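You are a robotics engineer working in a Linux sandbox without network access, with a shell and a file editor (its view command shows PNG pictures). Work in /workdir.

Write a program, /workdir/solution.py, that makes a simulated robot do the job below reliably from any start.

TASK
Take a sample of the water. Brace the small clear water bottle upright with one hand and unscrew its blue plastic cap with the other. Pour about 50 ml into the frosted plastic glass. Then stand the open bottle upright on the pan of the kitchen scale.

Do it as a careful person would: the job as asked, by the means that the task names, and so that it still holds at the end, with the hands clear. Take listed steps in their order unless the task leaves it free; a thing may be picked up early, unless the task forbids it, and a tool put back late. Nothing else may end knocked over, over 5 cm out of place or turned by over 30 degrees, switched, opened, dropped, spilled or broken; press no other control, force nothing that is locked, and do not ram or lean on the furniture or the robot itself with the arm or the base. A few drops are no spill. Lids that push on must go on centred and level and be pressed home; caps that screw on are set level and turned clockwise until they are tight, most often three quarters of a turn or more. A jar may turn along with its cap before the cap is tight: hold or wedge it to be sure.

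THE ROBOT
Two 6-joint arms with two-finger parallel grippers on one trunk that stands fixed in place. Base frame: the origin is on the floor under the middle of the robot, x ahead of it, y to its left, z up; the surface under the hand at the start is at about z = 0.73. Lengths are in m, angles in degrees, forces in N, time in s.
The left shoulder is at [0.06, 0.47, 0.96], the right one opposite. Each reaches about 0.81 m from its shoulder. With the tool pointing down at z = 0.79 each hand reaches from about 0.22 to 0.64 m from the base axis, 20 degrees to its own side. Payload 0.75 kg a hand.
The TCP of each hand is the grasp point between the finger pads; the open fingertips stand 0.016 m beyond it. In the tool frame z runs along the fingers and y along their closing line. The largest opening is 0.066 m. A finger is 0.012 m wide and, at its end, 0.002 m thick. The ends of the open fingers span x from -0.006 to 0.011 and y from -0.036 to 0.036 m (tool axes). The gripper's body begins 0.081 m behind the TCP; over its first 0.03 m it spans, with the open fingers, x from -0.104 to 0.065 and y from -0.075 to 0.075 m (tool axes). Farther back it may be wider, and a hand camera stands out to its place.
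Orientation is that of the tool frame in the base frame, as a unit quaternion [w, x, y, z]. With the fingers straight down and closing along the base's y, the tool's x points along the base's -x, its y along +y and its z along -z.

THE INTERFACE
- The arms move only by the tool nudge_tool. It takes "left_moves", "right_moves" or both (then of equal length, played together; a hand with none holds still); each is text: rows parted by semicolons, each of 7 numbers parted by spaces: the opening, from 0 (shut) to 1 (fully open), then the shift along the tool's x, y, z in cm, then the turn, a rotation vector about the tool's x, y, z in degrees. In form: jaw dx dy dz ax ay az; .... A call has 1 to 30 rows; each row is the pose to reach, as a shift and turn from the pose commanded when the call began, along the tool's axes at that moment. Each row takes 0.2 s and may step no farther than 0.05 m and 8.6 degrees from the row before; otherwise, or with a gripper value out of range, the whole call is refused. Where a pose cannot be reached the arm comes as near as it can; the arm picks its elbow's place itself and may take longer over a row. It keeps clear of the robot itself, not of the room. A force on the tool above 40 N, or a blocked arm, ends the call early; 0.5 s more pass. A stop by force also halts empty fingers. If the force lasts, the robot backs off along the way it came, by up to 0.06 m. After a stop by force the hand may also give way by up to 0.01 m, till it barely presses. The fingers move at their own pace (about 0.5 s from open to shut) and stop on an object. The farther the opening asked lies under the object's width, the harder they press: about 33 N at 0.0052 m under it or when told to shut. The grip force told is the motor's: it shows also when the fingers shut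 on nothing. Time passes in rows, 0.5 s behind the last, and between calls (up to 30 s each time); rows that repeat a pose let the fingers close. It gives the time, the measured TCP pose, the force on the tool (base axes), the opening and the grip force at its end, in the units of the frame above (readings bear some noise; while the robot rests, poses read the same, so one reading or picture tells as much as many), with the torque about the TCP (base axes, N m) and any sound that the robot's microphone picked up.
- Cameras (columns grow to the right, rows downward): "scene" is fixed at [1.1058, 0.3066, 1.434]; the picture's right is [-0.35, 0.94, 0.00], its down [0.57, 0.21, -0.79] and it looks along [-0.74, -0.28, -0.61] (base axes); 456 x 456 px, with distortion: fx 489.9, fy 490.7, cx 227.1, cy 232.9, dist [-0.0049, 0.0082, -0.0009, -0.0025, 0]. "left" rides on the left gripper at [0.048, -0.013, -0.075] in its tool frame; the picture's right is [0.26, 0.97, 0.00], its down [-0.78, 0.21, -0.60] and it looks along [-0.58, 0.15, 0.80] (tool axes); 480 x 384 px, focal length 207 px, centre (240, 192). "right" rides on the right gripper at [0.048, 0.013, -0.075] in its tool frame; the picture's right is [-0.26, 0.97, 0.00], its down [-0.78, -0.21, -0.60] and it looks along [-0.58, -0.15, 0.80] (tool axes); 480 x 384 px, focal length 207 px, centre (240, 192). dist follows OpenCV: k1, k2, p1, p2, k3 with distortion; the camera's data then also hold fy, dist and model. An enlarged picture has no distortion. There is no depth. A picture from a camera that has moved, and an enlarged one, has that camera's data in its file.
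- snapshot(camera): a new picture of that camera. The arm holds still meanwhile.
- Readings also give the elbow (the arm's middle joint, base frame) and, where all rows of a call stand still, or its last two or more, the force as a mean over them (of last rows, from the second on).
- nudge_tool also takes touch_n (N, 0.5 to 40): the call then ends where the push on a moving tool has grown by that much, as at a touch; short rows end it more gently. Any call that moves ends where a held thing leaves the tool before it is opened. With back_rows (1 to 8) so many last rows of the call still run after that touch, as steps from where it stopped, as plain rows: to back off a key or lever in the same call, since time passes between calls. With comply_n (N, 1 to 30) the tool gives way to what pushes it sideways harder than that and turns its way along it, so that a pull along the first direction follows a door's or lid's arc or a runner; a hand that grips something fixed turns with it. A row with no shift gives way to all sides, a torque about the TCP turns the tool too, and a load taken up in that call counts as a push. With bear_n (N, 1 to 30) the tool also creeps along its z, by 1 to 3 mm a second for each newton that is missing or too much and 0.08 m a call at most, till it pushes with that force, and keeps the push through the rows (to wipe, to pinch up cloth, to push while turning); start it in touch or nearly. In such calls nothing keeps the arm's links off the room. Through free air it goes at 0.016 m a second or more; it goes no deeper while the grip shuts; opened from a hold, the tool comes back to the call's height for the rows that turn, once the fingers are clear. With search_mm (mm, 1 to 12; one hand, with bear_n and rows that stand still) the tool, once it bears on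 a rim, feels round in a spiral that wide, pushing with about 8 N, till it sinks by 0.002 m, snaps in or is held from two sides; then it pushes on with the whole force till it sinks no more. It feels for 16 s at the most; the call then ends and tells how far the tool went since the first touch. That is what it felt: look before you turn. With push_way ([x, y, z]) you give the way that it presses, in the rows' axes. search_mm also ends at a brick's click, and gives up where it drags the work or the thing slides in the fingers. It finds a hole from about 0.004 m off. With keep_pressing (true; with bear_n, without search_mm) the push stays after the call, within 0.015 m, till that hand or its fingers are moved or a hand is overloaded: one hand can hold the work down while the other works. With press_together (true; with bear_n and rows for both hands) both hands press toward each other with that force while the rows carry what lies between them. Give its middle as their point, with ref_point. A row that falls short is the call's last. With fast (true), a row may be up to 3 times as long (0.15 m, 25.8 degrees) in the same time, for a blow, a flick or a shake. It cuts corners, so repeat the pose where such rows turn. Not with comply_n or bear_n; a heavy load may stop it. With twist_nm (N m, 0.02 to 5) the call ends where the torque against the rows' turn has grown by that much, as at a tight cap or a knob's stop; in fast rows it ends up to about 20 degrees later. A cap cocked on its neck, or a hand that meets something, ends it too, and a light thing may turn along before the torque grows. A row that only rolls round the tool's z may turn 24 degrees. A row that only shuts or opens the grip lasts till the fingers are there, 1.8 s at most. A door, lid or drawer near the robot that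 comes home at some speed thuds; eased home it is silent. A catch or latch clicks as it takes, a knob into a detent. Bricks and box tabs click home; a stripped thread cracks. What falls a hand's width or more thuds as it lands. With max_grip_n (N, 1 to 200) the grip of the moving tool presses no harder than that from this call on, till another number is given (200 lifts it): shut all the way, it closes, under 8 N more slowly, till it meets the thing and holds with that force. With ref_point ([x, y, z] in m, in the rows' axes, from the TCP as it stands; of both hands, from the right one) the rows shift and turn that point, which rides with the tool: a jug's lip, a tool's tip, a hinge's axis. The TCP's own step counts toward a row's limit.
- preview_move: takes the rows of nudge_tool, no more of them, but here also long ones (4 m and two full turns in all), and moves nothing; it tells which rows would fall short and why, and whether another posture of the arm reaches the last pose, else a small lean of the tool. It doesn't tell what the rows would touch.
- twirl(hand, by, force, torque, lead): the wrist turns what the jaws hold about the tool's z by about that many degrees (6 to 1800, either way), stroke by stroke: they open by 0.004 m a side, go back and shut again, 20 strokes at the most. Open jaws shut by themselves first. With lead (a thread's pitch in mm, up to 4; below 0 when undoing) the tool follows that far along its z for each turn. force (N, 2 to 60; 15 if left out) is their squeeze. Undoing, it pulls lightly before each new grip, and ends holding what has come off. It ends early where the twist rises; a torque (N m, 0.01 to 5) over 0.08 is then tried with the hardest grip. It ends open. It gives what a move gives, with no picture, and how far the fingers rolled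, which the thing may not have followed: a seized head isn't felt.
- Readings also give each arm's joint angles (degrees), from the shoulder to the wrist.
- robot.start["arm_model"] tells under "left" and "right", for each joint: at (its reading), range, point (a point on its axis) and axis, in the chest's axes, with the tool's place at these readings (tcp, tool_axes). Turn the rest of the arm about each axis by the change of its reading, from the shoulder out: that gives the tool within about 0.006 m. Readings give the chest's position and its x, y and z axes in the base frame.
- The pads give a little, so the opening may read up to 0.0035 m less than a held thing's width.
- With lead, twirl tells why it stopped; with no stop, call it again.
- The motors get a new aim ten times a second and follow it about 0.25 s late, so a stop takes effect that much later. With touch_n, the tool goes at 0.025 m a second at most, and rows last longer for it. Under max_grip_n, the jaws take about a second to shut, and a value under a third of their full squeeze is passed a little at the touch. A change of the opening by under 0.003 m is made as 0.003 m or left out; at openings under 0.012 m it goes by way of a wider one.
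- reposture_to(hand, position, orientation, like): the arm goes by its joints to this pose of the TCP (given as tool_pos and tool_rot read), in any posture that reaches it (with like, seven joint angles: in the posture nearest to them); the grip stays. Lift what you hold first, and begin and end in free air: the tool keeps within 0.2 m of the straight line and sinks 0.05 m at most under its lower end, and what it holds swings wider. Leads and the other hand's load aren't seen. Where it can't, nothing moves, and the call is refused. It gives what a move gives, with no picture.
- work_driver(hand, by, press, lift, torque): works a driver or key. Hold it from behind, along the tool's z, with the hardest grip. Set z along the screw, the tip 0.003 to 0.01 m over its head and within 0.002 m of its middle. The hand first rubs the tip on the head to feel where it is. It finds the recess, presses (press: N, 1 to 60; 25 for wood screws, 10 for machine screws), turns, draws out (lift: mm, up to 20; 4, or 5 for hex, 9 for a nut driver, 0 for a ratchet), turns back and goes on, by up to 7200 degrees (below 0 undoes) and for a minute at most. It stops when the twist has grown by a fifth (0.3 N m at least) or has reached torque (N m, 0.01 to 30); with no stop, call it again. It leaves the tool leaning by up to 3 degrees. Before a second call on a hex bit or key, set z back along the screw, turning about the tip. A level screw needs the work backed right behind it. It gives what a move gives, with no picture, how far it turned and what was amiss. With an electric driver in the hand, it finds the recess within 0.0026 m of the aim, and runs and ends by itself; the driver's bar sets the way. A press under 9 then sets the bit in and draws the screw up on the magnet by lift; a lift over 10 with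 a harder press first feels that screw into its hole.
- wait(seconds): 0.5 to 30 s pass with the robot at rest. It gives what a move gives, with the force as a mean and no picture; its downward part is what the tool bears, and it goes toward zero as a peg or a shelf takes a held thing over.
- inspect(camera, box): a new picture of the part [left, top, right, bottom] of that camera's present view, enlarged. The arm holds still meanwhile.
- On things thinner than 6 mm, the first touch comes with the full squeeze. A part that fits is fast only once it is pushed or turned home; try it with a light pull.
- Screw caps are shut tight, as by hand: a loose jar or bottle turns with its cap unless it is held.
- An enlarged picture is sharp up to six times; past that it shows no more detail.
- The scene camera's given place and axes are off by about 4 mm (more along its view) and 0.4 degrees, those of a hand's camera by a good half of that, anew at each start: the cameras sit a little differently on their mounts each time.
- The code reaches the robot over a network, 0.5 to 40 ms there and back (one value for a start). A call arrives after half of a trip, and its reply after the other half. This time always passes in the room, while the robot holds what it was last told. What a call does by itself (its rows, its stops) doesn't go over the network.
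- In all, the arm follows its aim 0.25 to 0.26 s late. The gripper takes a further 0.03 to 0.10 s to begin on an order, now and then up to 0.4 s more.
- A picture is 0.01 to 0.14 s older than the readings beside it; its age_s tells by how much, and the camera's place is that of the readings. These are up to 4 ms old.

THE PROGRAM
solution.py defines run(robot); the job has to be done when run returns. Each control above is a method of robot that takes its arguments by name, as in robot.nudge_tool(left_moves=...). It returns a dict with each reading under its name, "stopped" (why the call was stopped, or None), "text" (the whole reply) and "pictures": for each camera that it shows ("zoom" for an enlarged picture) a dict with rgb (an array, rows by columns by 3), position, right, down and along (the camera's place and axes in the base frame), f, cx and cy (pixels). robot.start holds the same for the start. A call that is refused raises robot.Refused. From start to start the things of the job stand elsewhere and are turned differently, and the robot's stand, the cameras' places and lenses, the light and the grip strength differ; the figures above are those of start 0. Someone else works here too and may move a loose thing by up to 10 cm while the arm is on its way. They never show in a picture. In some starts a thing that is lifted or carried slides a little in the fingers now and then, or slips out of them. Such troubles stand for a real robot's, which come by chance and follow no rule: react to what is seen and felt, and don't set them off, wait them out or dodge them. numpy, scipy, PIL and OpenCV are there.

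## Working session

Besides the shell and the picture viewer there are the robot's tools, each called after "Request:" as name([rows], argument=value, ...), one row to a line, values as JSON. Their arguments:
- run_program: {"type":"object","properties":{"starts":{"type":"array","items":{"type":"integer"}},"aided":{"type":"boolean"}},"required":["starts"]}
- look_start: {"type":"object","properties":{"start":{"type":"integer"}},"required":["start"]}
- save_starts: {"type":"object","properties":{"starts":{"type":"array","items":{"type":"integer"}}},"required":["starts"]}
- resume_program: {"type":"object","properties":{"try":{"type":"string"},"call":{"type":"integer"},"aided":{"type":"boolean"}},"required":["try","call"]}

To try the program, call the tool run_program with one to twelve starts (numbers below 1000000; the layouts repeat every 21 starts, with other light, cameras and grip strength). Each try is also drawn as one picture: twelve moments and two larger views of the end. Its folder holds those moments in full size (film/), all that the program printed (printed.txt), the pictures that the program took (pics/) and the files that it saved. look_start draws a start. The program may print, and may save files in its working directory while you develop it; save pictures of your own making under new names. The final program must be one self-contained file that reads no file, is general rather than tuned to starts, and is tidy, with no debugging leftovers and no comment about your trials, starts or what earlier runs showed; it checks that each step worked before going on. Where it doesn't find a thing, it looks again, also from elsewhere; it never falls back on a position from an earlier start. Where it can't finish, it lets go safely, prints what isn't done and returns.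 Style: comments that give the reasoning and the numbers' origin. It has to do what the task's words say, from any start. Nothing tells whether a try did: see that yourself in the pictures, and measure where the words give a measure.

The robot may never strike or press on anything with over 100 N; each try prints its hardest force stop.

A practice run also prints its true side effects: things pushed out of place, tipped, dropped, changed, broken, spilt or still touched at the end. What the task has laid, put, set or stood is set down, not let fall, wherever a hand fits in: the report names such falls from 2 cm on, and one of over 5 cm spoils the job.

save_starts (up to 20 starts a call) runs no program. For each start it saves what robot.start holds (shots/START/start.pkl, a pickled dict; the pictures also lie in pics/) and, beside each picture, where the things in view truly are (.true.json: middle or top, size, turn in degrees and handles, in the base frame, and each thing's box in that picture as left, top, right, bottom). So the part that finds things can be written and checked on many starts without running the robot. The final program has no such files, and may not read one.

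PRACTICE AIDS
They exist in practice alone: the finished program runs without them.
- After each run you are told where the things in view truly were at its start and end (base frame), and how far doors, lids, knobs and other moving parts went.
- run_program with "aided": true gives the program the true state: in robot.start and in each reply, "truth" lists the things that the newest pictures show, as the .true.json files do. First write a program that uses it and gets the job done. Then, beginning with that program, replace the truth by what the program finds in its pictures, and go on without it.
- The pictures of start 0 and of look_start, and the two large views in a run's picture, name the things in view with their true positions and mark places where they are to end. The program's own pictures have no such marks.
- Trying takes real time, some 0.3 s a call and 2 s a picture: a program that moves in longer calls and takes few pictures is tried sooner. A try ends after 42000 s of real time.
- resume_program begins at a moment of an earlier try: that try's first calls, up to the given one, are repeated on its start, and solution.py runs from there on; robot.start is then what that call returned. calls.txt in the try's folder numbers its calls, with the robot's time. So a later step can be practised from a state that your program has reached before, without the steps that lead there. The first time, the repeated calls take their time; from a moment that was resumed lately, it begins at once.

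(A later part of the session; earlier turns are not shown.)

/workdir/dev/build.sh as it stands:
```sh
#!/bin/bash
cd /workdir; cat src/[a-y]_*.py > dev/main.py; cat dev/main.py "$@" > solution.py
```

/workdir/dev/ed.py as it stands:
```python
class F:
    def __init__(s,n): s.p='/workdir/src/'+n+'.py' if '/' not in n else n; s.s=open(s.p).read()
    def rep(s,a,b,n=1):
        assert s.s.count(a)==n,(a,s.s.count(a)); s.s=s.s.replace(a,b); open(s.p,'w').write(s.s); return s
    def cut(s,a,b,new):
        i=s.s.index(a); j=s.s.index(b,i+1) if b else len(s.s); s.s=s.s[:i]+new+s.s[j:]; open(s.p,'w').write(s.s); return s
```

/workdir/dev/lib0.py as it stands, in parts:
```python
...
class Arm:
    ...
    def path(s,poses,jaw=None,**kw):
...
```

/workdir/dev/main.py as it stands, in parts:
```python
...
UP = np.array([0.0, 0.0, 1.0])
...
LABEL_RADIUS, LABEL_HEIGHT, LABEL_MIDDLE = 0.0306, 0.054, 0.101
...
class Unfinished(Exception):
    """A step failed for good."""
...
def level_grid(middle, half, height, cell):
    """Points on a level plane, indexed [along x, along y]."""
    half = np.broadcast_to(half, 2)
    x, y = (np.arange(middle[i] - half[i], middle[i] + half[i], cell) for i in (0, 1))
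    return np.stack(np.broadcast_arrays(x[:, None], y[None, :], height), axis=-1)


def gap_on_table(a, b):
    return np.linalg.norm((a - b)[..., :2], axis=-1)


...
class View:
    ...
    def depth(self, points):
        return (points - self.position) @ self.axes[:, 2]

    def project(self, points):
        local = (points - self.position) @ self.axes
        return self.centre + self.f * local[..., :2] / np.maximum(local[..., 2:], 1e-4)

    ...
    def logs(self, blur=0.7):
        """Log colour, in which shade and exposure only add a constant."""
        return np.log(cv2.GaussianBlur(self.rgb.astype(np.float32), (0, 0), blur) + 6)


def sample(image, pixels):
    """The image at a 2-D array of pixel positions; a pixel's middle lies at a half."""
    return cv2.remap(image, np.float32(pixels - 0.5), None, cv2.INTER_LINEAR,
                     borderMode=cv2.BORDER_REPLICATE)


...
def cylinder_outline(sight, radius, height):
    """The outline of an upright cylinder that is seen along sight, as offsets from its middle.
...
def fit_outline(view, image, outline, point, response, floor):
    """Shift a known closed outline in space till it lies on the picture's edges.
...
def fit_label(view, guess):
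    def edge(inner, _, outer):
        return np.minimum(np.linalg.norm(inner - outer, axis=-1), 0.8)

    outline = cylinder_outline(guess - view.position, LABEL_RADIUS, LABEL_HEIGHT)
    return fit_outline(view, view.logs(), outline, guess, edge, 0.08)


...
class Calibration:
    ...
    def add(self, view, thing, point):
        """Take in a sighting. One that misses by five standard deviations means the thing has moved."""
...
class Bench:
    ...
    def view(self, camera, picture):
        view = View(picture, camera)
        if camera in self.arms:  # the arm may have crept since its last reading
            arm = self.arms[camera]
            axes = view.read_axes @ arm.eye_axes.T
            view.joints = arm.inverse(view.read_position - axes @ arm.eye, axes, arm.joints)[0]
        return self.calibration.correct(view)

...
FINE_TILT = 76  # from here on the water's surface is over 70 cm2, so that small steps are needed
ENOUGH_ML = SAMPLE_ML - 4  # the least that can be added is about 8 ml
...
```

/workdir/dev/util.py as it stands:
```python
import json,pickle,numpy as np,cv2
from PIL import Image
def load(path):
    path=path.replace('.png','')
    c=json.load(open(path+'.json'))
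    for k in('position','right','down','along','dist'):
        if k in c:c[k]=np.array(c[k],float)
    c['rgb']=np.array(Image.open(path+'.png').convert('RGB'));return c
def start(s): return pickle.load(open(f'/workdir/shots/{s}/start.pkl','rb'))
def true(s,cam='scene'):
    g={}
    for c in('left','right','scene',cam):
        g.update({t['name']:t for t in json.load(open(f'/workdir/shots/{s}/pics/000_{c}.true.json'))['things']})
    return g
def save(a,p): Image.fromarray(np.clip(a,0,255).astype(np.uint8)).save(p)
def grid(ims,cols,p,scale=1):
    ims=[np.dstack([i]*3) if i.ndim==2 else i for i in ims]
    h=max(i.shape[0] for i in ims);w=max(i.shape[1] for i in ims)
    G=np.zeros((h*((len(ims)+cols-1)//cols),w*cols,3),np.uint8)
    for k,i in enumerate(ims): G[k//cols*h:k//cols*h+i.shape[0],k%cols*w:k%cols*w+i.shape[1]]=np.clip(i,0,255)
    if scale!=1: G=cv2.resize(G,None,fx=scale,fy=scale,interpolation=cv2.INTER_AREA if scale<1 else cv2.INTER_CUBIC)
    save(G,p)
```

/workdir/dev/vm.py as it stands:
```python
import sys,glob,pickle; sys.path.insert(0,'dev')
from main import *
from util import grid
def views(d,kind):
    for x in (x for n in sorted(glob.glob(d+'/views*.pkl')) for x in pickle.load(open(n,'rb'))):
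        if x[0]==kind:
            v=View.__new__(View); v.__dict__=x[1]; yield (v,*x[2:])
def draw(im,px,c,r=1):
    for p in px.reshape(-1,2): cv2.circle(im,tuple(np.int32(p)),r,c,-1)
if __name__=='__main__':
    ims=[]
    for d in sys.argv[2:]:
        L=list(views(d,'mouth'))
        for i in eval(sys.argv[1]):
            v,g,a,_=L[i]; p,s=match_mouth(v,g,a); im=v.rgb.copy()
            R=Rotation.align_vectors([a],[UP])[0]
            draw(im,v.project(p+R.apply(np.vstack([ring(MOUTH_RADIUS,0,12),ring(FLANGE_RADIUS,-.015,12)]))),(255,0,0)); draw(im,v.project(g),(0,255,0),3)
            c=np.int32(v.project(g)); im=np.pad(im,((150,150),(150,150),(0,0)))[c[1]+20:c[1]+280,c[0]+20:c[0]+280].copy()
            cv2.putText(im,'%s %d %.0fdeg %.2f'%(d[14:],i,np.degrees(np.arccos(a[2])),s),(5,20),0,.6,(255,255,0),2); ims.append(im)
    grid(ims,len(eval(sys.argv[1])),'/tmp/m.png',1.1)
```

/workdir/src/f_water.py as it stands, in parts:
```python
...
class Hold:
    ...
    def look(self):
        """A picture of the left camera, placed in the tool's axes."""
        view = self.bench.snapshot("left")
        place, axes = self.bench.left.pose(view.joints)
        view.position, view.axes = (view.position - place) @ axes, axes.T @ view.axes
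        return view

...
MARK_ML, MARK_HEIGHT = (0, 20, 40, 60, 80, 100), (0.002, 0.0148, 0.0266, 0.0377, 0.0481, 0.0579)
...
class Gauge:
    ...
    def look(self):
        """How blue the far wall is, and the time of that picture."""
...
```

```bash
cd /workdir; python - <<'E'
import sys; sys.path.insert(0,'dev')
from ed import F
f=F('f_water')
f.cut('class Gauge:','    HEIGHTS =','''class Gauge:
    """Reads the water on the glass's far wall, which the right camera sees through the opening.

    Water turns whatever is behind it bluer, by 0.3 in log colour, while shade and exposure leave
    the ratio of blue to red alone. So each picture is compared with one of the dry glass. A glare
    on the table comes and goes by as much when the bottle tips, but only water has sharp edges.
    """

''')
f.cut("        if self.volume < 5:\n","    def look(self):\n        \"\"\"How blue",'''        # With water in the glass there is no dry picture to be had, and the plain colours must do.
        self.dry.extend([self.look()[0] * (self.volume < 10)] * self.dry.maxlen)
        self.still = None

''')
f.cut("        rows = self.open.sum(axis=1) >= 12","        self.readings.append((taken",'''        rows = self.open.sum(axis=1) >= 12
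        blue = np.average((self.latest - self.dry[0])[rows], axis=1, weights=self.open[rows])
        # 5 mm below a line against 5 mm above it: glare gives up to 0.08, waves blur water's 0.3 to 0.1.
        edges = correlate1d(blue, np.repeat([0.1, -0.1], 10), mode="nearest")
        top = np.argmax(edges) if edges.max() > (0.05 if self.volume > 10 else 0.11) else 0
        self.volume = np.interp(self.HEIGHTS[rows][top - 1], MARK_HEIGHT, MARK_ML) if top else 0.0
        # A stream is a narrow band in most rows above; drops that an earlier pour has left are none.
        change = self.latest - (self.dry[0] if self.still is None else self.still)
        above = ((change - median_filter(change, (1, 21)) > 0.07) & self.open)[rows].sum(axis=1)[top + 8:]
        running = len(above) < 3 or np.percentile(above, 30) >= 3
''')
f.rep('''        self.readings.clear()
        for seconds''','''        self.readings, self.volume = [], 0.0
        for seconds''')
f=F('a_head')
f.rep("from scipy.optimize import least_squares","from scipy.ndimage import correlate1d, median_filter\nfrom scipy.optimize import least_squares")
f=F('g_job')
f.rep("tilt += 2 if missing > 25 and tilt < FINE_TILT else 1","tilt += 2 if missing > 25 and tilt < FINE_TILT else 1 if missing > 12 else 0.5")
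f.rep('''        for _ in range(4):
            tilt = max(self.tip_on''','''        for slack in range(6):  # it gets less particular with each top-up
            tilt = max(self.tip_on''')
f.rep('''            if volume > ENOUGH_ML:
                break
        return volume
''','''            if volume > ENOUGH_ML - slack:
                return volume
        raise Unfinished(f"the glass holds only {volume:.0f} ml")
''')
E
sed -n '/^class Gauge/,$p' src/f_water.py; grep -n -A40 ">> lift" runs/031_start43/log.txt | cut -c1-230 | head -60
```

```text
class Gauge:
    """Reads the water on the glass's far wall, which the right camera sees through the opening.

    Water turns whatever is behind it bluer, by 0.3 in log colour, while shade and exposure leave
    the ratio of blue to red alone. So each picture is compared with one of the dry glass. A glare
    on the table comes and goes by as much when the bottle tips, but only water has sharp edges.
    """

    HEIGHTS = np.arange(0.002, 0.054, 0.0005)

    def __init__(self, bench):
        self.bench, self.volume = bench, 0.0
        # The dry pictures are renewed as the bottle comes near; the oldest is from before any drop.
        self.dry, self.readings = collections.deque(maxlen=4), []
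        self.rim = self.wall = self.open = self.latest = self.still = None

    def aim(self):
        """Take up the glass from where the right camera is now."""
        self.rim = self.bench.where("glass")
        eye = self.bench.outlook("right").position - self.rim
        heights, angles = self.HEIGHTS[:, None], np.radians(azimuth_of(-eye) + np.arange(-56, 57, 2))
        radius = np.interp(heights, (0, GLASS_HEIGHT), (GLASS_FOOT_RADIUS, GLASS_RIM_RADIUS)) - 0.0007
        self.wall = np.stack(np.broadcast_arrays(
            radius * np.cos(angles), radius * np.sin(angles), heights - GLASS_HEIGHT), axis=-1)
        at_rim = self.wall + (eye - self.wall) * self.wall[..., 2:] / (self.wall[..., 2:] - eye[2])
        self.open = np.linalg.norm(at_rim, axis=-1) < GLASS_RIM_RADIUS - 0.002
        # With water in the glass there is no dry picture to be had, and the plain colours must do.
        self.dry.extend([self.look()[0] * (self.volume < 10)] * self.dry.maxlen)
        self.still = None

    def look(self):
        """How blue the far wall is, and the time of that picture."""
        for _ in range(2):
            view = self.bench.close_up("right", self.rim - UP * 0.02, 0.055)
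            taken = self.bench.now - view.age
            rim, share = fit_glass(view, self.rim)
            if share > 0.45 and gap_on_table(rim, self.bench.where("glass")) < 0.012:
                self.rim, logs = rim, sample(view.logs(1.0), view.project(rim + self.wall))
                return logs[..., 2] - logs[..., 0], taken
        raise Interrupted("the glass has moved or is hidden")

    def measure(self):
        """Note the ml in the glass; tells whether a stream runs into it."""
        self.latest, taken = self.look()
        rows = self.open.sum(axis=1) >= 12
        blue = np.average((self.latest - self.dry[0])[rows], axis=1, weights=self.open[rows])
        # 5 mm below a line against 5 mm above it: glare gives up to 0.08, waves blur water's 0.3 to 0.1.
        edges = correlate1d(blue, np.repeat([0.1, -0.1], 10), mode="nearest")
        top = np.argmax(edges) if edges.max() > (0.05 if self.volume > 10 else 0.11) else 0
        self.volume = np.interp(self.HEIGHTS[rows][top - 1], MARK_HEIGHT, MARK_ML) if top else 0.0
        # A stream is a narrow band in most rows above; drops that an earlier pour has left are none.
        change = self.latest - (self.dry[0] if self.still is None else self.still)
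        above = ((change - median_filter(change, (1, 21)) > 0.07) & self.open)[rows].sum(axis=1)[top + 8:]
        running = len(above) < 3 or np.percentile(above, 30) >= 3
        self.readings.append((taken, self.volume))
        if self.volume < 3 and not running:
            self.dry.append(self.latest)
        return running

    def read(self):
        """The ml in the glass and the ml a second that come; medians over 2.4 s pass over waves and glints."""
        running, now = self.measure(), self.bench.now
        recent = [reading for reading in self.readings if reading[0] > now - 2.4]
        flow = np.median([(late[1] - early[1]) / (late[0] - early[0]) for early, late in
                          itertools.combinations(recent, 2) if late[0] > early[0] + 0.4] or [0.0])
        volume = np.median([volume + flow * (now - taken) for taken, volume in recent[-5:]])
        return volume, max(flow, running * (THIN_STREAM if len(recent) < 4 else 1.0))

    def at_rest(self):
        """The ml in the glass once the waves have died down."""
        self.readings, self.volume = [], 0.0
        for seconds in (0.8, 0.2, 0.2):
            self.bench.pause(seconds)
            self.measure()
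        self.still = self.latest
        return np.median(np.array(self.readings)[:, 1])


140:#141 t=192.1 >> lift
141-HELD # 142 gap 0.0508 marks 447 band 0 firm used [0. 0. 0.] change None true-believed in tool [-0.5 -2.6  1.5] tilt 1 believed 0.4
142-#143 t=194.1   l.move at [ 395. -105.  860.] off [ -1.7  -0.1 -10.4] dq [ 0.2  1.  -0.2  0.1  0.1 -0.1] sag [-0.  -2.  -0.2  0.1 -0.4  0. ] gap 0.0504 F [8.6, -11.8, -12.1] q [ 54.  49.  88. -19. -37.  16.]
143-#145 t=196.6   l.settle at [ 399. -104.  871.] off [2.  0.5 1.2] dq [-0.1 -0.  -0.1  0.6 -0.1 -0.4] sag [-0.  -2.6 -0.1  0.1 -0.7  0.1] gap 0.0498 F [8.1, -12.1, -4.8] q [ 54.  48.  88. -18. -37.  15.]
144-HELD # 146 gap 0.0498 marks 447 band 29.0 SLIPPED used [26.  3. -9.] change [26.5  2.8] [-8.9  0.9] true-believed in tool [ 2.4 -2.4  2.1] tilt 6 believed 9.1
145-#146 t=196.7 >> put_back
146-HELD # 147 gap 0.0498 marks 447 band 29.0 SLIPPED used [27.  3. -9.] change [26.6  2.9] [-8.6  1. ] true-believed in tool [ 2.2 -2.4  2. ] tilt 6 believed 8.9
147-#147 t=196.8 >> set_down [ 0.3987 -0.1018  0.73  ] -69.361721079122
148-#148 t=198.3   l.move at [ 402. -117.  869.] off [-0.6 -2.4  9.8] dq [ 0.1 -0.7 -0.1  0.3 -0.4 -0.1] sag [-0.  -2.6 -0.1  0.1 -0.7  0.1] gap 0.0498 F [-5.4, 7.7, 1.6] q [ 54.  47.  82. -28. -24.  25.]
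149-#148 t=198.3   l.sink at [ 402. -117.  869.] off [-0.6 -2.4  9.8] dq [ 0.1 -0.7 -0.1  0.3 -0.4 -0.1] sag [-0.  -2.6 -0.1  0.1 -0.7  0.1] gap 0.0498 F [-5.4, 7.7, 1.6] q [ 54.  47.  82. -28. -24.  25.]
150-#149 t=200.0   l.release at [ 403. -117.  868.] off [-0.4 -2.1  8.6] dq [ 0.1 -0.7 -0.1 -0.3  0.1  0.5] sag [-0.  -2.6 -0.1  0.1 -0.7  0.1] gap 0.0657 F [-1.8, 5.7, 1.0] q [ 54.  47.  82. -28. -24.  25.]
151-#150 t=203.1   l.move at [371. -33. 875.] off [-0.5 -2.6 10.7] dq [ 0.2 -0.9 -0.   0.2 -0.5  0.2] sag [-0.1 -1.9 -0.1 -0.1 -0.3 -0. ] gap 0.0657 F [9.1, -12.7, -7.8] q [ 51.  35. 107. -22. -37.  16.]
152-#150 t=203.1 << set_down None bottle [0.394, -0.106, 0.826] -150.0 0 @ 203.1
153-#150 t=203.1 << put_back None bottle [0.394, -0.106, 0.826] -150.0 0 @ 203.1
154-#150 t=203.1 >> close_on_bottle [ 0.3987 -0.1018  0.73  ] -69.361721079122
155-#151 t=204.3   l.move at [368. -22. 838.] off [-0.9  0.2  3.3] dq [ 0.1 -0.5  0.4  0.2 -0.2 -0.3] sag [-0.2 -1.5 -0.4 -0.3 -0.1  0.2] gap 0.0657 F [2.8, -4.2, 5.2] q [ 50.  43. 109. -17. -53.   9.]
156-#152 t=205.2   l.settle at [368. -22. 836.] off [-0.9 -0.1  0.5] dq [ 0.1 -0.1  0.1  0.1 -0.  -0.2] sag [-0.3 -1.4 -0.5 -0.3 -0.1  0.3] gap 0.0657 F [-7.9, 7.4, 8.2] q [ 50.  44. 109. -17. -53.   9.]
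157-LABEL 153 [-4.3  1.2  0.9] in cam [-3.6  1.2 -2.5] 0.75
158-#154 t=206.3   l.move at [378. -49. 836.] off [2.6 0.4 1.5] dq [-0.3  0.  -0.2 -0.1 -0.2  0.1] sag [-0.1 -1.5 -0.3 -0.3  0.   0.3] gap 0.0657 F [-8.2, 11.3, 6.6] q [ 52.  46. 102. -16. -49.  10.]
159-#155 t=207.2   l.settle at [376. -49. 835.] off [ 0.8 -0.  -0.3] dq [-0.   0.  -0.1  0.1  0.2  0. ] sag [-0.1 -1.5 -0.2 -0.3 -0.1  0.3] gap 0.0657 F [3.9, -2.7, 2.2] q [ 52.  46. 102. -16. -49.  10.]
160-LABEL 156 [ 1.4 -2.6  1.4] in cam [-0.1  0.   3.3] 0.73
161-#157 t=208.2   l.move at [378. -55. 834.] off [ 0.   1.4 -0.6] dq [-0.2 -0.   0.2 -0.4 -0.2  0.2] sag [ 0.1 -1.4 -0.4 -0.   0.1  0.1] gap 0.0657 F [-7.9, 11.5, 6.8] q [ 52.  47. 101. -17. -48.  11.]
162-#158 t=209.1   l.settle at [378. -57. 835.] off [-0.1 -0.3  0.1] dq [-0.1 -0.  -0.1 -0.4  0.1  0.2] sag [ 0.1 -1.4 -0.3  0.3 -0.1 -0.1] gap 0.0657 F [-7.9, 11.1, 5.9] q [ 52.  47. 100. -17. -47.  11.]
163-#159 t=211.8   l.move at [ 396. -109.  837.] off [-1.9 -1.4  1.6] dq [ 0.4 -0.2  0.1  1.   0.3 -0.7] sag [-0.2 -1.2 -0.4 -0.5 -0.3  0.5] gap 0.0657 F [-8.5, 15.0, 7.5] q [ 54.  53.  85. -16. -38.  13.]
164-#160 t=214.6   l.grip at [ 396. -110.  837.] off [-1.4 -1.8  2. ] dq [ 0.3 -0.2 -0.1  0.6  0.3 -0.1] sag [-0.2 -1.2 -0.4 -0.5 -0.3  0.5] gap 0.0506 F [-7.0, 11.9, 7.7] q [ 54.  53.  85. -17. -38.  14.]
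165-#160 t=214.6 << close_on_bottle True bottle [0.393, -0.107, 0.826] -151.0 1 @ 214.6
166-HELD # 161 gap 0.0506 marks 412 band 0 firm used [0. 0. 0.] change None true-believed in tool [-0.4 -3.9  2.5] tilt 1 believed 0.0
167-#162 t=216.0   l.move at [ 394. -103.  851.] off [  0.3   2.7 -15.6] dq [-0.1  1.3 -0.1 -0.1  0.3 -0. ] sag [-0.1 -2.3 -0.4 -0.4 -0.5  0.5] gap 0.0506 F [10.7, -13.8, -14.6] q [ 54.  49.  88. -18. -36.  15.]
168-#165 t=219.2   l.settle at [ 396. -105.  870.] off [1.9 0.7 3.3] dq [-0.1 -0.3  0.1  0.5 -0.2 -0.4] sag [ 0.2 -2.  -0.7  0.5 -0.2 -0.3] gap 0.0498 F [-6.0, 9.9, 2.0] q [ 54.  48.  88. -17. -37.  15.]
169-HELD # 166 gap 0.0498 marks 412 band 31.0 SLIPPED used [ 28.   4. -11.] change [27.9  4.1] [-10.7  -1.3] true-believed in tool [-0.1 -3.3  1.7] tilt 11 believed 11.1
170-#166 t=219.3 >> put_back
171-HELD # 167 gap 0.0498 marks 412 band 31.0 SLIPPED used [ 28.   4. -11.] change [27.8  4.3] [-10.7  -1.3] true-believed in tool [-0.  -3.3  1.6] tilt 11 believed 11.1
172-#167 t=219.4 >> set_down [ 0.3958 -0.1032  0.73  ] -69.361721079122
173-#168 t=221.0   l.move at [ 399. -119.  866.] off [ 0.  -3.3  8.8] dq [ 0.2 -0.4 -0.3  1.3 -0.3 -1.4] sag [ 0.2 -2.  -0.7  0.5 -0.2 -0.3] gap 0.0496 F [-2.8, 5.7, -5.6] q [ 55.  47.  82. -29. -21.  27.]
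174-#168 t=221.0   l.sink at [ 399. -119.  866.] off [ 0.  -3.3  8.8] dq [ 0.2 -0.4 -0.3  1.3 -0.3 -1.4] sag [ 0.2 -2.  -0.7  0.5 -0.2 -0.3] gap 0.0496 F [-2.8, 5.7, -5.6] q [ 55.  47.  82. -29. -21.  27.]
175-#169 t=222.5   l.release at [ 398. -120.  866.] off [-0.5 -3.9  8.4] dq [ 0.3 -0.4 -0.5  1.   0.  -0.6] sag [ 0.2 -2.  -0.7  0.5 -0.2 -0.3] gap 0.0655 F [-3.0, 4.0, -5.8] q [ 55.  47.  82. -30. -21.  28.]
176-#170 t=225.6   l.move at [367. -36. 869.] off [ 0.4 -4.3  6.4] dq [ 0.3 -0.2 -0.6  0.5 -0.3 -0. ] sag [ 0.  -1.9 -0.2  0.1 -0.  -0.3] gap 0.0655 F [8.5, -12.8, -7.9] q [ 52.  35. 107. -23. -33.  17.]
177-#170 t=225.6 << set_down None bottle [0.399, -0.113, 0.826] -138.0 0 @ 225.6
178-#170 t=225.6 << put_back None bottle [0.399, -0.113, 0.826] -138.0 0 @ 225.6
179-#170 t=225.6 >> close_on_bottle [ 0.3958 -0.1032  0.73  ] -69.361721079122
180-#171 t=226.8   l.move at [367. -26. 840.] off [ 0.9 -2.5  4.9] dq [ 0.3 -0.4 -0.3  0.6  0.4 -0.7] sag [-0.2 -1.5 -0.  -0.3 -0.4  0.3] gap 0.0655 F [3.2, -3.8, 5.0] q [ 51.  43. 109. -16. -52.   8.]
```

```bash
cd /workdir; sed -n '181,240p' runs/031_start43/log.txt | cut -c1-200 | grep -v settle; for d in runs/03[0-3]_*; do echo $d $(grep -c SLIPPED $d/log.txt) $(grep HELD $d/log.txt | sed 's/.*used \(\[[^]]*\]\).*/\1/' | tr -d ' .' | uniq | head -8 | tr '\n' ' '); done
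```

```text
LABEL 173 [ 2.4 -4.9  1.1] in cam [-0.  -1.4  5.3] 0.79
#174 t=228.8   l.move at [381. -54. 836.] off [2.3 2.8 1.2] dq [-0.3 -0.4  0.4  0.   0.2 -0. ] sag [ 0.  -1.  -0.4 -0.1 -0.5  0.1] gap 0.0655 F [-7.8, 11.6, 7.3] q [ 52.  47. 101. -16. -47.  11.]
LABEL 176 [ 1.6 -2.4  1.3] in cam [ 0.2 -0.   3.1] 0.77
#177 t=230.7   l.move at [382. -64. 835.] off [-0.5 -0.5 -0.2] dq [-0.   0.2 -0.1 -0.2 -0.5  0.1] sag [ 0.1 -1.3 -0.4  0.1 -0.  -0.2] gap 0.0655 F [-8.4, 13.0, 7.0] q [ 52.  48.  98. -17. -47.  11.]
#178 t=233.4   l.move at [ 401. -115.  834.] off [-0.8  0.3 -1.4] dq [ 0.   0.   0.1 -0.1  0.1 -0.3] sag [ 0.1 -1.3 -0.5  0.2 -0.2  0.1] gap 0.0655 F [-9.6, 14.5, 7.2] q [ 54.  54.  83. -18. -37.  15.
#179 t=236.1   l.grip at [ 402. -116.  834.] off [ 0.2 -0.4 -1.2] dq [ 0.1  0.1 -0.1  0.5  0.3 -0.6] sag [ 0.1 -1.3 -0.5  0.2 -0.2  0.1] gap 0.0508 F [-4.0, 6.8, 4.4] q [ 54.  54.  82. -17. -37.  14.]
#179 t=236.1 << close_on_bottle True bottle [0.399, -0.113, 0.826] -138.0 0 @ 236.1
HELD # 180 gap 0.0508 marks 369 band 0 firm used [0. 0. 0.] change None true-believed in tool [-0.4 -1.6  2.1] tilt 0 believed 0.0
#181 t=237.3   l.move at [ 393. -103.  849.] off [ -1.8   1.4 -14.7] dq [ 0.1  1.2 -0.   0.2  0.3 -0. ] sag [ 0.1 -2.3 -0.4  0.  -0.4  0.1] gap 0.0508 F [10.9, -12.9, -16.3] q [ 54.  50.  88. -17. -36
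HELD # 184 gap 0.0508 marks 369 band 0.0 firm used [ 0. -0. -1.] change [ 0.1 -0.1] [-0.7  0.1] true-believed in tool [ 0.1 -2.1  2.8] tilt 1 believed 0.6
   TEXT 185 ['stopped in row 5 (left hand): the held thing left the tool; the commanded pose is now the measured one']
   RAISE move the left arm stopped: stopped in row 5 (left hand): the held thing left the tool; the commanded pose is now the measured one
#185 t=241.8 >> put_back
HELD # 186 gap 0.0 marks 369 band 25.0 SLIPPED used [60.  0.  0.] change None true-believed in tool [43.4 -3.4 45. ] tilt 1 believed 0.5
#187 t=242.7   l.swing at [ 394. -106.  944.] off [0.1 0.1 0.6] dq [ 0.  -0.1  0.   0.3 -0.1 -0.3] sag [ 0.1 -2.6 -0.4  0.2 -0.7 -0.1] gap 0.0 F [4.9, -6.7, -8.6] q [ 54.  38.  89. -22. -29.  20.]
#188 t=244.6   l.release at [ 394. -106.  945.] off [-0.4 -0.5  1.8] dq [-0.  -0.1 -0.1 -0.3 -0.2  0.2] sag [ 0.1 -2.6 -0.4  0.2 -0.7 -0.1] gap 0.0659 F [4.3, -5.3, -7.8] q [ 54.  38.  89. -23. -29.  
#189 t=247.7   l.move at [361. -23. 964.] off [-0.9 -1.4 15.2] dq [ 0.2 -1.3 -0.   0.6 -0.4 -0.4] sag [-0.1 -1.6 -0.4 -0.3 -0.4  0.2] gap 0.0659 F [8.6, -12.3, -6.4] q [ 51.  24. 112. -20. -40.  15.]
#189 t=247.7 << put_back None bottle [0.4, -0.125, 0.826] -138.0 1 @ 247.7
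#189 t=247.7 >> close_on_bottle [ 0.3997 -0.1105  0.73  ] -69.361721079122
#190 t=249.6   l.move at [369. -33. 839.] off [-0.4 -2.2  4.2] dq [ 0.1 -0.2 -0.2 -0.1 -0.4  0.1] sag [-0.2 -1.5 -0.2 -0.3 -0.   0.1] gap 0.0659 F [-7.7, 7.8, 8.6] q [ 51.  44. 107. -17. -52.  10.]
LABEL 193 [ -1.2 -10.8  14.4] in cam [-8.9  7.1 14. ] 0.54
LABEL 193 [5.8 1.5 0.9] in cam [5.5 1.8 1.9] 0.44
LABEL 193 [ 0.5 -4.5  1. ] in cam [-1.6 -1.4  4.1] 0.38
#193 t=251.5 << close_on_bottle False bottle [0.4, -0.125, 0.826] -140.0 1 @ 251.4
   RAISE lift the bottle does not stand where it left the hand
   RAISE pour the bottle does not stand where it left the hand
#193 t=251.5 >> give_up
#194 t=253.0   r.release at [ 186. -739. 1056.] off [-0.7  3.3  5.6] dq [ 0.5 -1.6  0.6 -0.6 -0.4  0.7] sag [-0.3 -0.8 -0.   0.3 -0.1 -0.3] gap 0.0659 F [0.5, -1.7, 0.7] q [-64. -12. 105.  -3.  85.   
#195 t=253.9   r.glide at [ 188. -741. 1046.] off [ 1.   1.  -3.6] dq [ 0.3  0.4  0.3 -0.   0.   0. ] sag [-0.5 -1.2 -0.2  0.3 -0.1 -0.4] gap 0.0659 F [-3.6, 11.7, -8.0] q [-65. -10. 104.  -2.  85.   
#196 t=256.2   l.move at [ 355.    7. 1028.] off [-0.8  0.7 -1.9] dq [ 0.1  0.   0.4  0.6 -0.2 -0.6] sag [-0.1 -1.3 -0.4 -0.7 -0.1  0.7] gap 0.0659 F [-0.1, 0.1, -10.0] q [ 49.  12. 115. -32. -31.  29
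#196 t=256.2 << give_up None bottle [0.399, -0.125, 0.826] -142.0 1 @ 256.2
runs/030_start14 0 [000] [-0-0-1] [0-0-1] [-00-1] [0-0-1] [-0-0-1] [0-0-1] [-0-0-1]
runs/030_start16 0 [000] [-00-1] [-0-0-1] [0-0-0] [-10-2] [0-0-1] [0-0-0] [-1-0-2]
runs/030_start17 18 [000] [140-7] [161-3] [161-2] [000] [283-6] [283-7] [000]
runs/030_start18 0 [000] [-00-1] [-0-0-1] [00-0] [0-0-0] [0-0-1] [-00-1] [-0-0-1]
runs/030_start2 0 [000] [-00-1] [-0-0-1] [-0-0-2] [0-1-2] [-1-0-3] [-1-1-3] [0-1-1]
runs/030_start8 0 [000] [-0-0-1] [-00-1] [0-0-1] [-0-0-1] [-00-1] [-0-0-1] [-00-1]
runs/031_start33 0 [000] [-0-0-1] [0-0-0] [00-1] [-00-1] [-0-0-1] [00-1] [-00-1]
runs/031_start36 0 [000] [00-1] [-00-1] [00-1] [-00-1] [-0-0-1] [-00-1] [-0-0-1]
runs/031_start40 0 [000] [-0-0-1] [-0-0-2] [-0-0-1] [-0-0-2] [-0-0-1] [-0-0-2] [-0-0-1]
runs/031_start41 0 [000] [-0-0-1] [-0-0-2] [-1-0-4] [-10-3] [-00-1] [-0-0-2] [-1-0-3]
runs/031_start42 0 [000] [-0-0-1] [2-2-3] [2-3-4] [1-3-4] [2-3-3] [1-3-4] [2-2-2]
runs/031_start43 5 [000] [263-9] [273-9] [000] [284-11] [000] [0-0-1] [6000]
runs/031_start45 0 [000] [-0-0-1] [0-0-1] [-0-0-1] [0-0-1] [-00-1] [0-0-1] [0-0-0]
runs/031_start49 0 [000] [0-0-0] [-0-0-1] [0-0-1] [0-0-0] [0-0-1] [0-0-0] [0-0-1]
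runs/031_start53 0 [000] [-0-0-1] [0-0-0] [-0-0-0] [0-0-0] [-0-0-1] [0-0-0] [-0-0-1]
runs/032_start40 0 [000] [-0-0-1] [-1-0-2] [-0-0-1] [-00-1] [-1-0-2] [-0-0-2] [-0-0-1]
runs/032_start49 0 [000] [0-0-1] [-0-0-1] [0-0-1] [-0-0-1] [0-0-1] [-0-0-1] [0-0-1]
runs/033_start14 0 [000] [-0-0-2] [-00-1] [-1-0-2] [0-0-1] [-0-0-2] [0-0-1] [-0-0-1]
runs/033_start2 0 [000] [-0-0-1] [0-0-1] [-1-0-2] [-00-1] [3-5-6] [4-4-4] [4-3-2]
runs/033_start33 0 [000] [-00-1] [0-0-0] [-0-0-1] [0-00] [1-00] [-00-1] [-00-0]
runs/033_start40 0 [000] [-0-0-1] [-0-0-2] [-0-0-1] [-0-0-2] [-1-0-2] [-0-0-2] [-0-0-1]
runs/033_start49 0 [000] [-00-1] [-1-0-2] [-0-0-1] [-1-0-2] [-10-2] [-0-0-1] [-00-1]
runs/033_start53 0 [000] [0-0-1] [-0-0-1] [1-2-3] [1-2-4] [1-2-3] [1-2-4] [1-2-3]
```

```bash
cd /workdir; cat > dev/t41.py <<'E'
import sys; sys.path.insert(0,'dev')
from vm import *
import time
for d in sys.argv[1:]:
    seen=set()
    for v,g,r in views(d,'label'):
        key=tuple(v.position.round(5))
        if key in seen: continue
        seen.add(key)
        t0=time.process_time(); res=[]
        for p in level_grid(g,0.04,g[2],0.0133).reshape(-1,3)+[.0066,.0066,0]:
            q,s=fit_label(v,p)
            if abs(q[2]-g[2])<.009: res.append((s,q))
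        res.sort(key=lambda x:-x[0]); best=res[0]
        other=[s for s,q in res if gap_on_table(q,best[1])>.008]
        print(d[5:],'dist %.0f'%(1000*v.depth(g)),'was %.2f'%r[1],'best %.2f'%best[0],'off',(1000*(best[1]-g)).round(),'vs was %.1f'%(1000*gap_on_table(best[1],r[0])),'n',len(res)-len(other),'other %.2f'%max(other+[0]),'cpu %.1f'%(time.process_time()-t0))
E
python dev/t41.py runs/031_start43 runs/033_* runs/029_start8
```

```text
031_start43 dist 164 was 0.75 best 0.81 off [-2.  2.  1.] vs was 1.0 n 10 other 0.65 cpu 0.5
031_start43 dist 137 was 0.75 best 0.75 off [ 2. -3.  2.] vs was 0.1 n 8 other 0.65 cpu 0.6
031_start43 dist 164 was 0.75 best 0.79 off [-5.  2.  1.] vs was 0.8 n 7 other 0.65 cpu 0.5
031_start43 dist 137 was 0.73 best 0.73 off [ 2. -3.  1.] vs was 0.6 n 7 other 0.60 cpu 0.5
031_start43 dist 164 was 0.79 best 0.83 off [ 3. -5.  1.] vs was 0.2 n 9 other 0.65 cpu 0.5
031_start43 dist 138 was 0.77 best 0.77 off [ 2. -3.  1.] vs was 0.5 n 7 other 0.69 cpu 0.5
031_start43 dist 164 was 0.54 best 0.85 off [ -1. -11.   1.] vs was 0.3 n 5 other 0.65 cpu 0.5
033_start14 dist 162 was 0.69 best 0.71 off [-0. -2.  1.] vs was 0.1 n 8 other 0.65 cpu 0.5
033_start14 dist 135 was 0.75 best 0.75 off [-1. -2.  2.] vs was 0.5 n 6 other 0.67 cpu 0.5
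033_start14 dist 160 was 0.81 best 0.85 off [-3. -1.  1.] vs was 0.5 n 12 other 0.71 cpu 0.5
033_start2 dist 164 was 0.77 best 0.88 off [-1.  1.  0.] vs was 2.5 n 12 other 0.58 cpu 0.5
033_start2 dist 135 was 0.65 best 0.69 off [ 2. -4.  1.] vs was 0.1 n 8 other 0.60 cpu 0.5
033_start2 dist 158 was 0.75 best 0.77 off [-3.  2. -0.] vs was 0.1 n 8 other 0.67 cpu 0.5
033_start33 dist 166 was 0.73 best 0.79 off [1. 1. 1.] vs was 0.4 n 9 other 0.62 cpu 0.6
033_start33 dist 141 was 0.79 best 0.77 off [ 0. -1.  1.] vs was 0.5 n 9 other 0.58 cpu 0.5
033_start33 dist 162 was 0.67 best 0.67 off [-9.  4.  2.] vs was 0.4 n 8 other 0.60 cpu 0.5
033_start40 dist 164 was 0.94 best 0.94 off [-1.  2.  1.] vs was 0.6 n 7 other 0.67 cpu 0.5
033_start40 dist 139 was 0.77 best 0.77 off [ 1. -2.  1.] vs was 0.2 n 4 other 0.69 cpu 0.5
033_start40 dist 161 was 0.75 best 0.77 off [ 2. -0.  1.] vs was 0.6 n 3 other 0.65 cpu 0.5
033_start49 dist 162 was 0.62 best 0.69 off [-2. 15.  0.] vs was 12.6 n 2 other 0.67 cpu 0.5
033_start49 dist 135 was 0.75 best 0.77 off [ 1. -5.  1.] vs was 0.2 n 6 other 0.71 cpu 0.5
033_start49 dist 160 was 0.77 best 0.81 off [-1.  1.  1.] vs was 1.2 n 9 other 0.67 cpu 0.5
033_start53 dist 164 was 0.79 best 0.81 off [0. 3. 1.] vs was 0.3 n 7 other 0.73 cpu 0.5
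033_start53 dist 137 was 0.62 best 0.73 off [ 1. -1.  1.] vs was 0.4 n 7 other 0.58 cpu 0.5
033_start53 dist 161 was 0.79 best 0.79 off [-3. -2.  2.] vs was 0.3 n 8 other 0.69 cpu 0.5
029_start8 dist 165 was 0.73 best 0.83 off [-0.  2.  0.] vs was 1.5 n 12 other 0.62 cpu 0.5
029_start8 dist 137 was 0.69 best 0.79 off [-0. -2.  1.] vs was 0.7 n 9 other 0.54 cpu 0.5
```

```bash
cd /workdir; cat > dev/t42.py <<'E'
import sys; sys.path.insert(0,'dev')
from vm import *
ims=[]
for d,k in [('031_start43',-1),('033_start49',0),('033_start49',1),('033_start53',2),('033_start14',2),('033_start40',1)]:
    L=[];seen=set()
    for v,g,r in views('runs/'+d,'label'):
        key=tuple(v.position.round(5))
        if key not in seen: L.append((v,g,r)); seen.add(key)
    v,g,r=L[k]; res=[]
    for p in level_grid(g,0.04,g[2],0.0133).reshape(-1,3)+[.0066,.0066,0]:
        q,s=fit_label(v,p)
        if abs(q[2]-g[2])<.009: res.append((s,q))
    res.sort(key=lambda x:-x[0]); best=res[0]; other=[x for x in res if gap_on_table(x[1],best[1])>.008][0]
    im=v.rgb.copy()
    for (s,q),c in((best,(255,0,0)),(other,(255,255,0))): draw(im,v.project(q+cylinder_outline(q-v.position,LABEL_RADIUS,LABEL_HEIGHT)),c,1)
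    lg=v.logs(1.0); teal=np.uint8(np.clip((lg[...,1]-lg[...,0])*400+100,0,255))
    ims.append(np.vstack([im[:300,60:420],np.dstack([teal]*3)[:300,60:420]]))
grid(ims,6,'/tmp/m.png',.85)
E
python dev/t42.py
```

```text
(no output)
```

View /tmp/m.png

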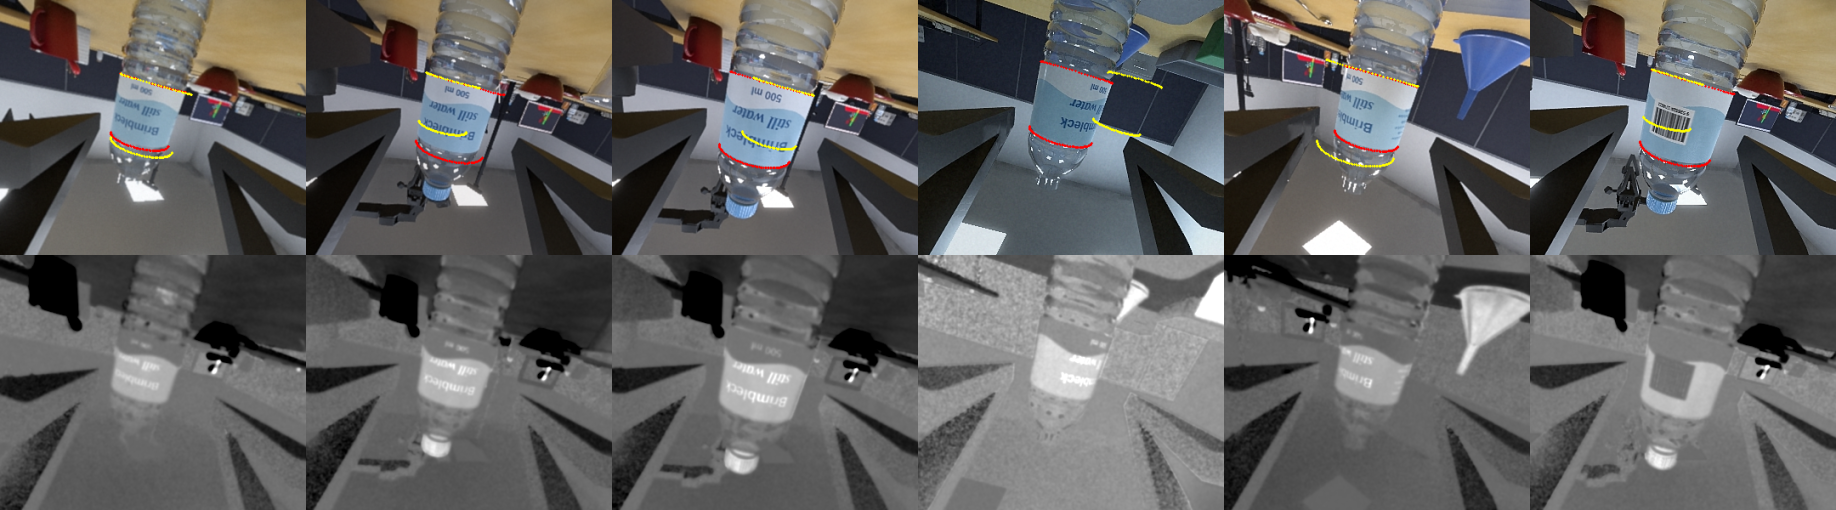

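```bash
cd /workdir; cat > dev/t41.py <<'E'
import sys; sys.path.insert(0,'dev')
from vm import *
import time
for d in sys.argv[1:]:
    seen=set(); out=[]
    for v,g,r in views(d,'label'):
        key=tuple(v.position.round(5))
        if key in seen: continue
        seen.add(key)
        res=[]; logs=v.logs(1.0); teal=logs[...,1]-logs[...,0]
        for p in level_grid(g,0.04,g[2],0.0133).reshape(-1,3)+[.0066,.0066,0]:
            q,s=fit_label(v,p)
            top=q+cylinder_outline(q-v.position,LABEL_RADIUS,LABEL_HEIGHT)[40:]
            b,a=sample(teal,v.project(np.stack([top-UP*.003,top+UP*.003])))
            c=np.mean(b-a>0.06)
            if abs(q[2]-g[2])<.009: res.append((s+c,q,c))
        res.sort(key=lambda x:-x[0]); best=res[0]
        other=[s for s,q,c in res if gap_on_table(q,best[1])>.006]
        out.append('%.2f(c%.2f)/%.2f d%.0f'%(best[0],best[2],max(other+[0]),1000*gap_on_table(best[1],r[0])))
    print(d[5:],' | '.join(out))
E
python dev/t41.py runs/031_start43 runs/033_* runs/029_start8 runs/032_* runs/02[0-3]*
```

```text
031_start43 1.74(c0.95)/0.95 d0 | 1.75(c1.00)/0.90 d0 | 1.61(c0.84)/1.25 d0 | 1.73(c1.00)/0.88 d1 | 1.71(c0.88)/0.93 d0 | 1.77(c1.00)/0.94 d0 | 1.56(c0.72)/0.97 d0
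033_start14 1.67(c0.96)/1.00 d0 | 1.74(c0.99)/0.88 d1 | 1.84(c0.99)/0.93 d0
033_start2 1.76(c0.89)/0.87 d3 | 1.68(c0.99)/1.26 d0 | 1.76(c0.99)/0.89 d0
033_start33 1.74(c0.95)/0.75 d0 | 1.75(c0.97)/0.91 d0 | 1.59(c0.93)/0.93 d0
033_start40 1.45(c0.51)/1.23 d1 | 1.77(c1.00)/0.85 d0 | 1.58(c0.85)/0.74 d0
033_start49 1.67(c1.00)/1.08 d3 | 1.76(c0.99)/0.93 d0 | 1.77(c0.96)/1.08 d1
033_start53 1.81(c1.00)/1.00 d0 | 1.73(c1.00)/1.00 d0 | 1.70(c0.91)/1.00 d0
029_start8 1.82(c0.99)/0.79 d1 | 1.77(c1.00)/0.79 d0
032_start40 1.09(c0.46)/0.75 d5 | 1.83(c1.00)/1.40 d1 | 1.60(c0.85)/0.71 d0
032_start49 1.71(c1.00)/0.94 d2 | 1.79(c1.00)/0.97 d1 | 1.76(c0.95)/1.71 d0
020_start1 1.77(c1.00)/1.30 d0 | 1.77(c1.00)/1.46 d0
020_start12 1.80(c0.99)/0.80 d1 | 1.67(c0.96)/0.80 d1 | 1.66(c0.97)/0.80 d0
020_start26 1.88(c0.94)/0.87 d0 | 1.90(c0.99)/0.80 d0
020_start7 1.71(c1.00)/1.15 d1 | 1.67(c1.00)/1.08 d0 | 1.71(c1.00)/1.05 d0 | 1.65(c0.99)/1.16 d1 | 1.40(c0.68)/1.12 d0 | 1.69(c1.00)/1.20 d1 | 1.70(c0.99)/1.10 d0 | 1.55(c0.99)/0.97 d0
021_start0 1.75(c0.96)/0.78 d0 | 1.73(c0.96)/1.31 d0 | 1.68(c0.86)/1.30 d5
021_start1 1.81(c1.00)/1.08 d0 | 1.83(c1.00)/0.95 d0 | 1.35(c0.57)/1.14 d0
021_start26 1.82(c0.95)/0.76 d0 | 1.85(c1.00)/0.75 d0
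021_start7 1.67(c0.96)/1.09 d1 | 1.59(c0.99)/1.01 d3 | 1.64(c0.95)/1.10 d0 | 1.52(c0.96)/1.04 d4 | 1.63(c0.93)/1.23 d0 | 1.67(c1.00)/1.31 d1 | 1.57(c0.93)/1.15 d1 | 1.69(c1.00)/1.07 d0 | 1.72(c0.99)/0.95 d0 | 1.60(c1.00)/0.88 d4 | 1.72(c0.95)/1.06 d0 | 1.73(c0.96)/1.06 d5
022_start1 1.81(c1.00)/1.07 d0 | 1.73(c1.00)/0.97 d0 | 1.60(c0.88)/1.02 d5
022_start2 1.75(c0.91)/0.74 d0 | 1.72(c0.99)/0.77 d0 | 1.68(c0.91)/0.85 d1 | 1.81(c1.00)/0.74 d1 | 1.86(c0.99)/1.37 d0
022_start26 1.66(c0.89)/0.83 d0 | 1.79(c1.00)/1.32 d0 | 1.51(c0.86)/0.85 d1
022_start7 1.71(c1.00)/1.13 d0 | 1.58(c0.91)/0.96 d1 | 1.67(c0.90)/1.20 d0
023_start2 1.66(c0.95)/0.66 d0 | 1.73(c1.00)/0.76 d0 | 1.74(c0.89)/0.85 d1
023_start3 1.31(c0.54)/0.76 d0 | 1.65(c0.99)/1.44 d1 | 1.64(c0.89)/1.37 d6
```

```bash
cd /workdir; python - <<'E'
import sys; sys.path.insert(0,'dev')
from ed import F
f=F('b_see')
f.cut("def fit_label(view, guess):","def match_mouth",'''def fit_label(view, logs, guess):
    """The label's middle, and a score up to 2: the share of its outline, and of its top that bounds teal.

    Lettering, bar code and the bottle's ribs make outlines too, but without that change of colour.
    """
    def edge(inner, _, outer):
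        return np.minimum(np.linalg.norm(inner - outer, axis=-1), 0.8)

    outline = cylinder_outline(guess - view.position, LABEL_RADIUS, LABEL_HEIGHT)
    label, share = fit_outline(view, logs, outline, guess, edge, 0.08)
    top = label + outline[outline[:, 2] > 0]
    below, above = sample(logs, view.project(np.stack([top - UP * 0.003, top + UP * 0.003]))) @ [-1, 1, 0]
    return label, share + np.mean(below - above > 0.04)


def find_label(view, middle, half):
    """Where the upright bottle's label is, within half of middle and at that height; or None."""
    logs = view.logs()
    fits = [fit_label(view, logs, guess) for guess in level_grid(middle, half, middle[2], 0.01).reshape(-1, 3)]
    fits = [fit_label(view, logs, label) for label, _ in sorted(fits, key=lambda fit: -fit[1])[:5]]
    label, score = max(fits, key=lambda fit: fit[1] * (abs(fit[0][2] - middle[2]) < 0.009))
    return label if score > 1.2 and np.all(np.abs(label - middle) < [half + 0.01, half + 0.01, 0.009]) else None


''')
E
dev/build.sh; cat > dev/t41.py <<'E'
import sys; sys.path.insert(0,'dev')
from vm import *
import main,time
rng=np.random.default_rng(0)
for d in sys.argv[1:]:
    seen=set(); out=[]
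    for v,g,r in views(d,'label'):
        key=tuple(v.position.round(5))
        if key in seen: continue
        seen.add(key); t0=time.process_time()
        qs=[find_label(v,g+np.append(rng.uniform(-h,h,2)*.6,0),h) for h in (.02,.02,.04)]
        if any(q is None for q in qs): out.append('NONE%s'%[q is None for q in qs]); continue
        out.append('%.2f d%.0f s%.0f'%(fit_label(v,v.logs(),qs[0])[1],1000*gap_on_table(qs[0],r[0]),1000*max(gap_on_table(q,qs[0]) for q in qs)))
    print(d[5:],' | '.join(out),'cpu %.1f'%(time.process_time()-t0))
E
python dev/t41.py runs/031_start43 runs/033_* runs/029_start8 runs/032_* runs/02[0-3]*
```

```text
031_start43 1.76 d0 s0 | 1.73 d0 s0 | 1.77 d0 s0 | 1.71 d0 s0 | 1.83 d0 s0 | 1.77 d0 s0 | 1.68 d0 s0 cpu 1.0
033_start14 1.69 d0 s0 | 1.77 d0 s0 | 1.79 d0 s0 cpu 1.1
033_start2 1.77 d1 s0 | 1.67 d0 s1 | 1.75 d0 s0 cpu 1.5
033_start33 1.73 d0 s0 | 1.79 d0 s0 | 1.66 d0 s0 cpu 1.3
033_start40 1.48 d0 s0 | 1.77 d0 s0 | 1.63 d0 s0 cpu 1.1
033_start49 1.62 d1 s0 | 1.73 d0 s0 | 1.79 d0 s0 cpu 1.2
033_start53 1.77 d0 s0 | 1.69 d0 s0 | 1.71 d0 s0 cpu 1.2
029_start8 1.71 d0 s0 | 1.69 d0 s1 cpu 1.2
032_start40 NONE[True, False, True] | 1.77 d0 s1 | 1.66 d0 s1 cpu 1.1
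032_start49 1.73 d0 s1 | 1.77 d0 s0 | 1.79 d0 s0 cpu 1.1
020_start1 1.77 d0 s0 | 1.77 d0 s0 cpu 1.1
020_start12 1.62 d0 s0 | 1.73 d0 s0 | 1.62 d0 s0 cpu 1.2
020_start26 1.85 d0 s0 | 1.94 d0 s0 cpu 1.1
020_start7 1.71 d0 s0 | 1.62 d0 s1 | 1.69 d0 s0 | 1.60 d0 s0 | 1.68 d0 s0 | 1.69 d0 s0 | 1.71 d1 s0 | 1.60 d0 s0 cpu 1.1
021_start0 1.75 d0 s0 | 1.75 d0 s0 | 1.54 d0 s1 cpu 1.0
021_start1 1.83 d0 s0 | 1.77 d0 s0 | 1.40 d0 s0 cpu 1.1
021_start26 1.85 d0 s0 | 1.77 d0 s0 cpu 1.2
021_start7 1.71 d0 s1 | 1.40 d4 s3 | 1.69 d0 s0 | 1.43 d1 s0 | 1.71 d0 s0 | 1.65 d0 s0 | 1.65 d1 s0 | 1.62 d0 s0 | 1.71 d0 s0 | 1.56 d0 s4 | 1.77 d0 s0 | 1.35 d2 s1 cpu 1.5
022_start1 1.79 d1 s0 | 1.75 d0 s0 | 1.73 d0 s0 cpu 1.1
022_start2 1.79 d0 s0 | 1.69 d0 s0 | 1.79 d0 s0 | 1.67 d0 s0 | 1.85 d0 s0 cpu 1.1
022_start26 1.73 d0 s0 | 1.75 d0 s0 | 1.62 d0 s0 cpu 1.2
022_start7 1.71 d0 s0 | 1.62 d0 s0 | 1.79 d1 s0 cpu 1.9
023_start2 1.67 d0 s0 | 1.67 d0 s0 | 1.81 d0 s0 cpu 1.3
023_start3 1.61 d0 s0 | 1.60 d1 s1 | 1.67 d0 s0 cpu 1.4
```

```bash
cd /workdir; cat > dev/t42.py <<'E'
import sys; sys.path.insert(0,'dev')
from vm import *
ims=[]
for d,k in [('032_start40',0),('033_start40',0),('021_start7',1),('021_start7',11),('021_start1',2)]:
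    L=[];seen=set()
    for v,g,r in views('runs/'+d,'label'):
        key=tuple(v.position.round(5))
        if key not in seen: L.append((v,g,r)); seen.add(key)
    v,g,r=L[k]; lg=v.logs()
    q,s=fit_label(v,lg,g); print(d,s,r[1],(r[0]-g).round(4),(q-g).round(4))
    im=v.rgb.copy()
    for q,c in((g,(255,255,0)),(q,(255,0,0))): draw(im,v.project(q+cylinder_outline(q-v.position,LABEL_RADIUS,LABEL_HEIGHT))[::3],c,1)
    teal=np.uint8(np.clip((lg[...,1]-lg[...,0])*400+100,0,255))
    ims.append(np.vstack([im[40:240,140:360],np.dstack([teal]*3)[40:240,140:360]]))
grid(ims,5,'/tmp/m.png',1.6)
E
python dev/t42.py
```

```text
032_start40 1.0333333333333334 0.8333333333333334 [-0.0014  0.0026  0.0016] [-0.0014  0.0026  0.0016]
033_start40 1.7 0.9375 [-0.0013  0.0023  0.0013] [-0.0013  0.0023  0.0013]
021_start7 1.4916666666666667 0.5416666666666666 [ 0.0012 -0.0009  0.0014] [ 0.0012 -0.0009  0.0014]
021_start7 1.2041666666666666 0.4791666666666667 [0.0027 0.0004 0.0009] [0.0027 0.0004 0.0009]
021_start1 1.3625 0.6875 [-0.0053 -0.0003  0.0022] [-0.0053 -0.0003  0.0022]
```

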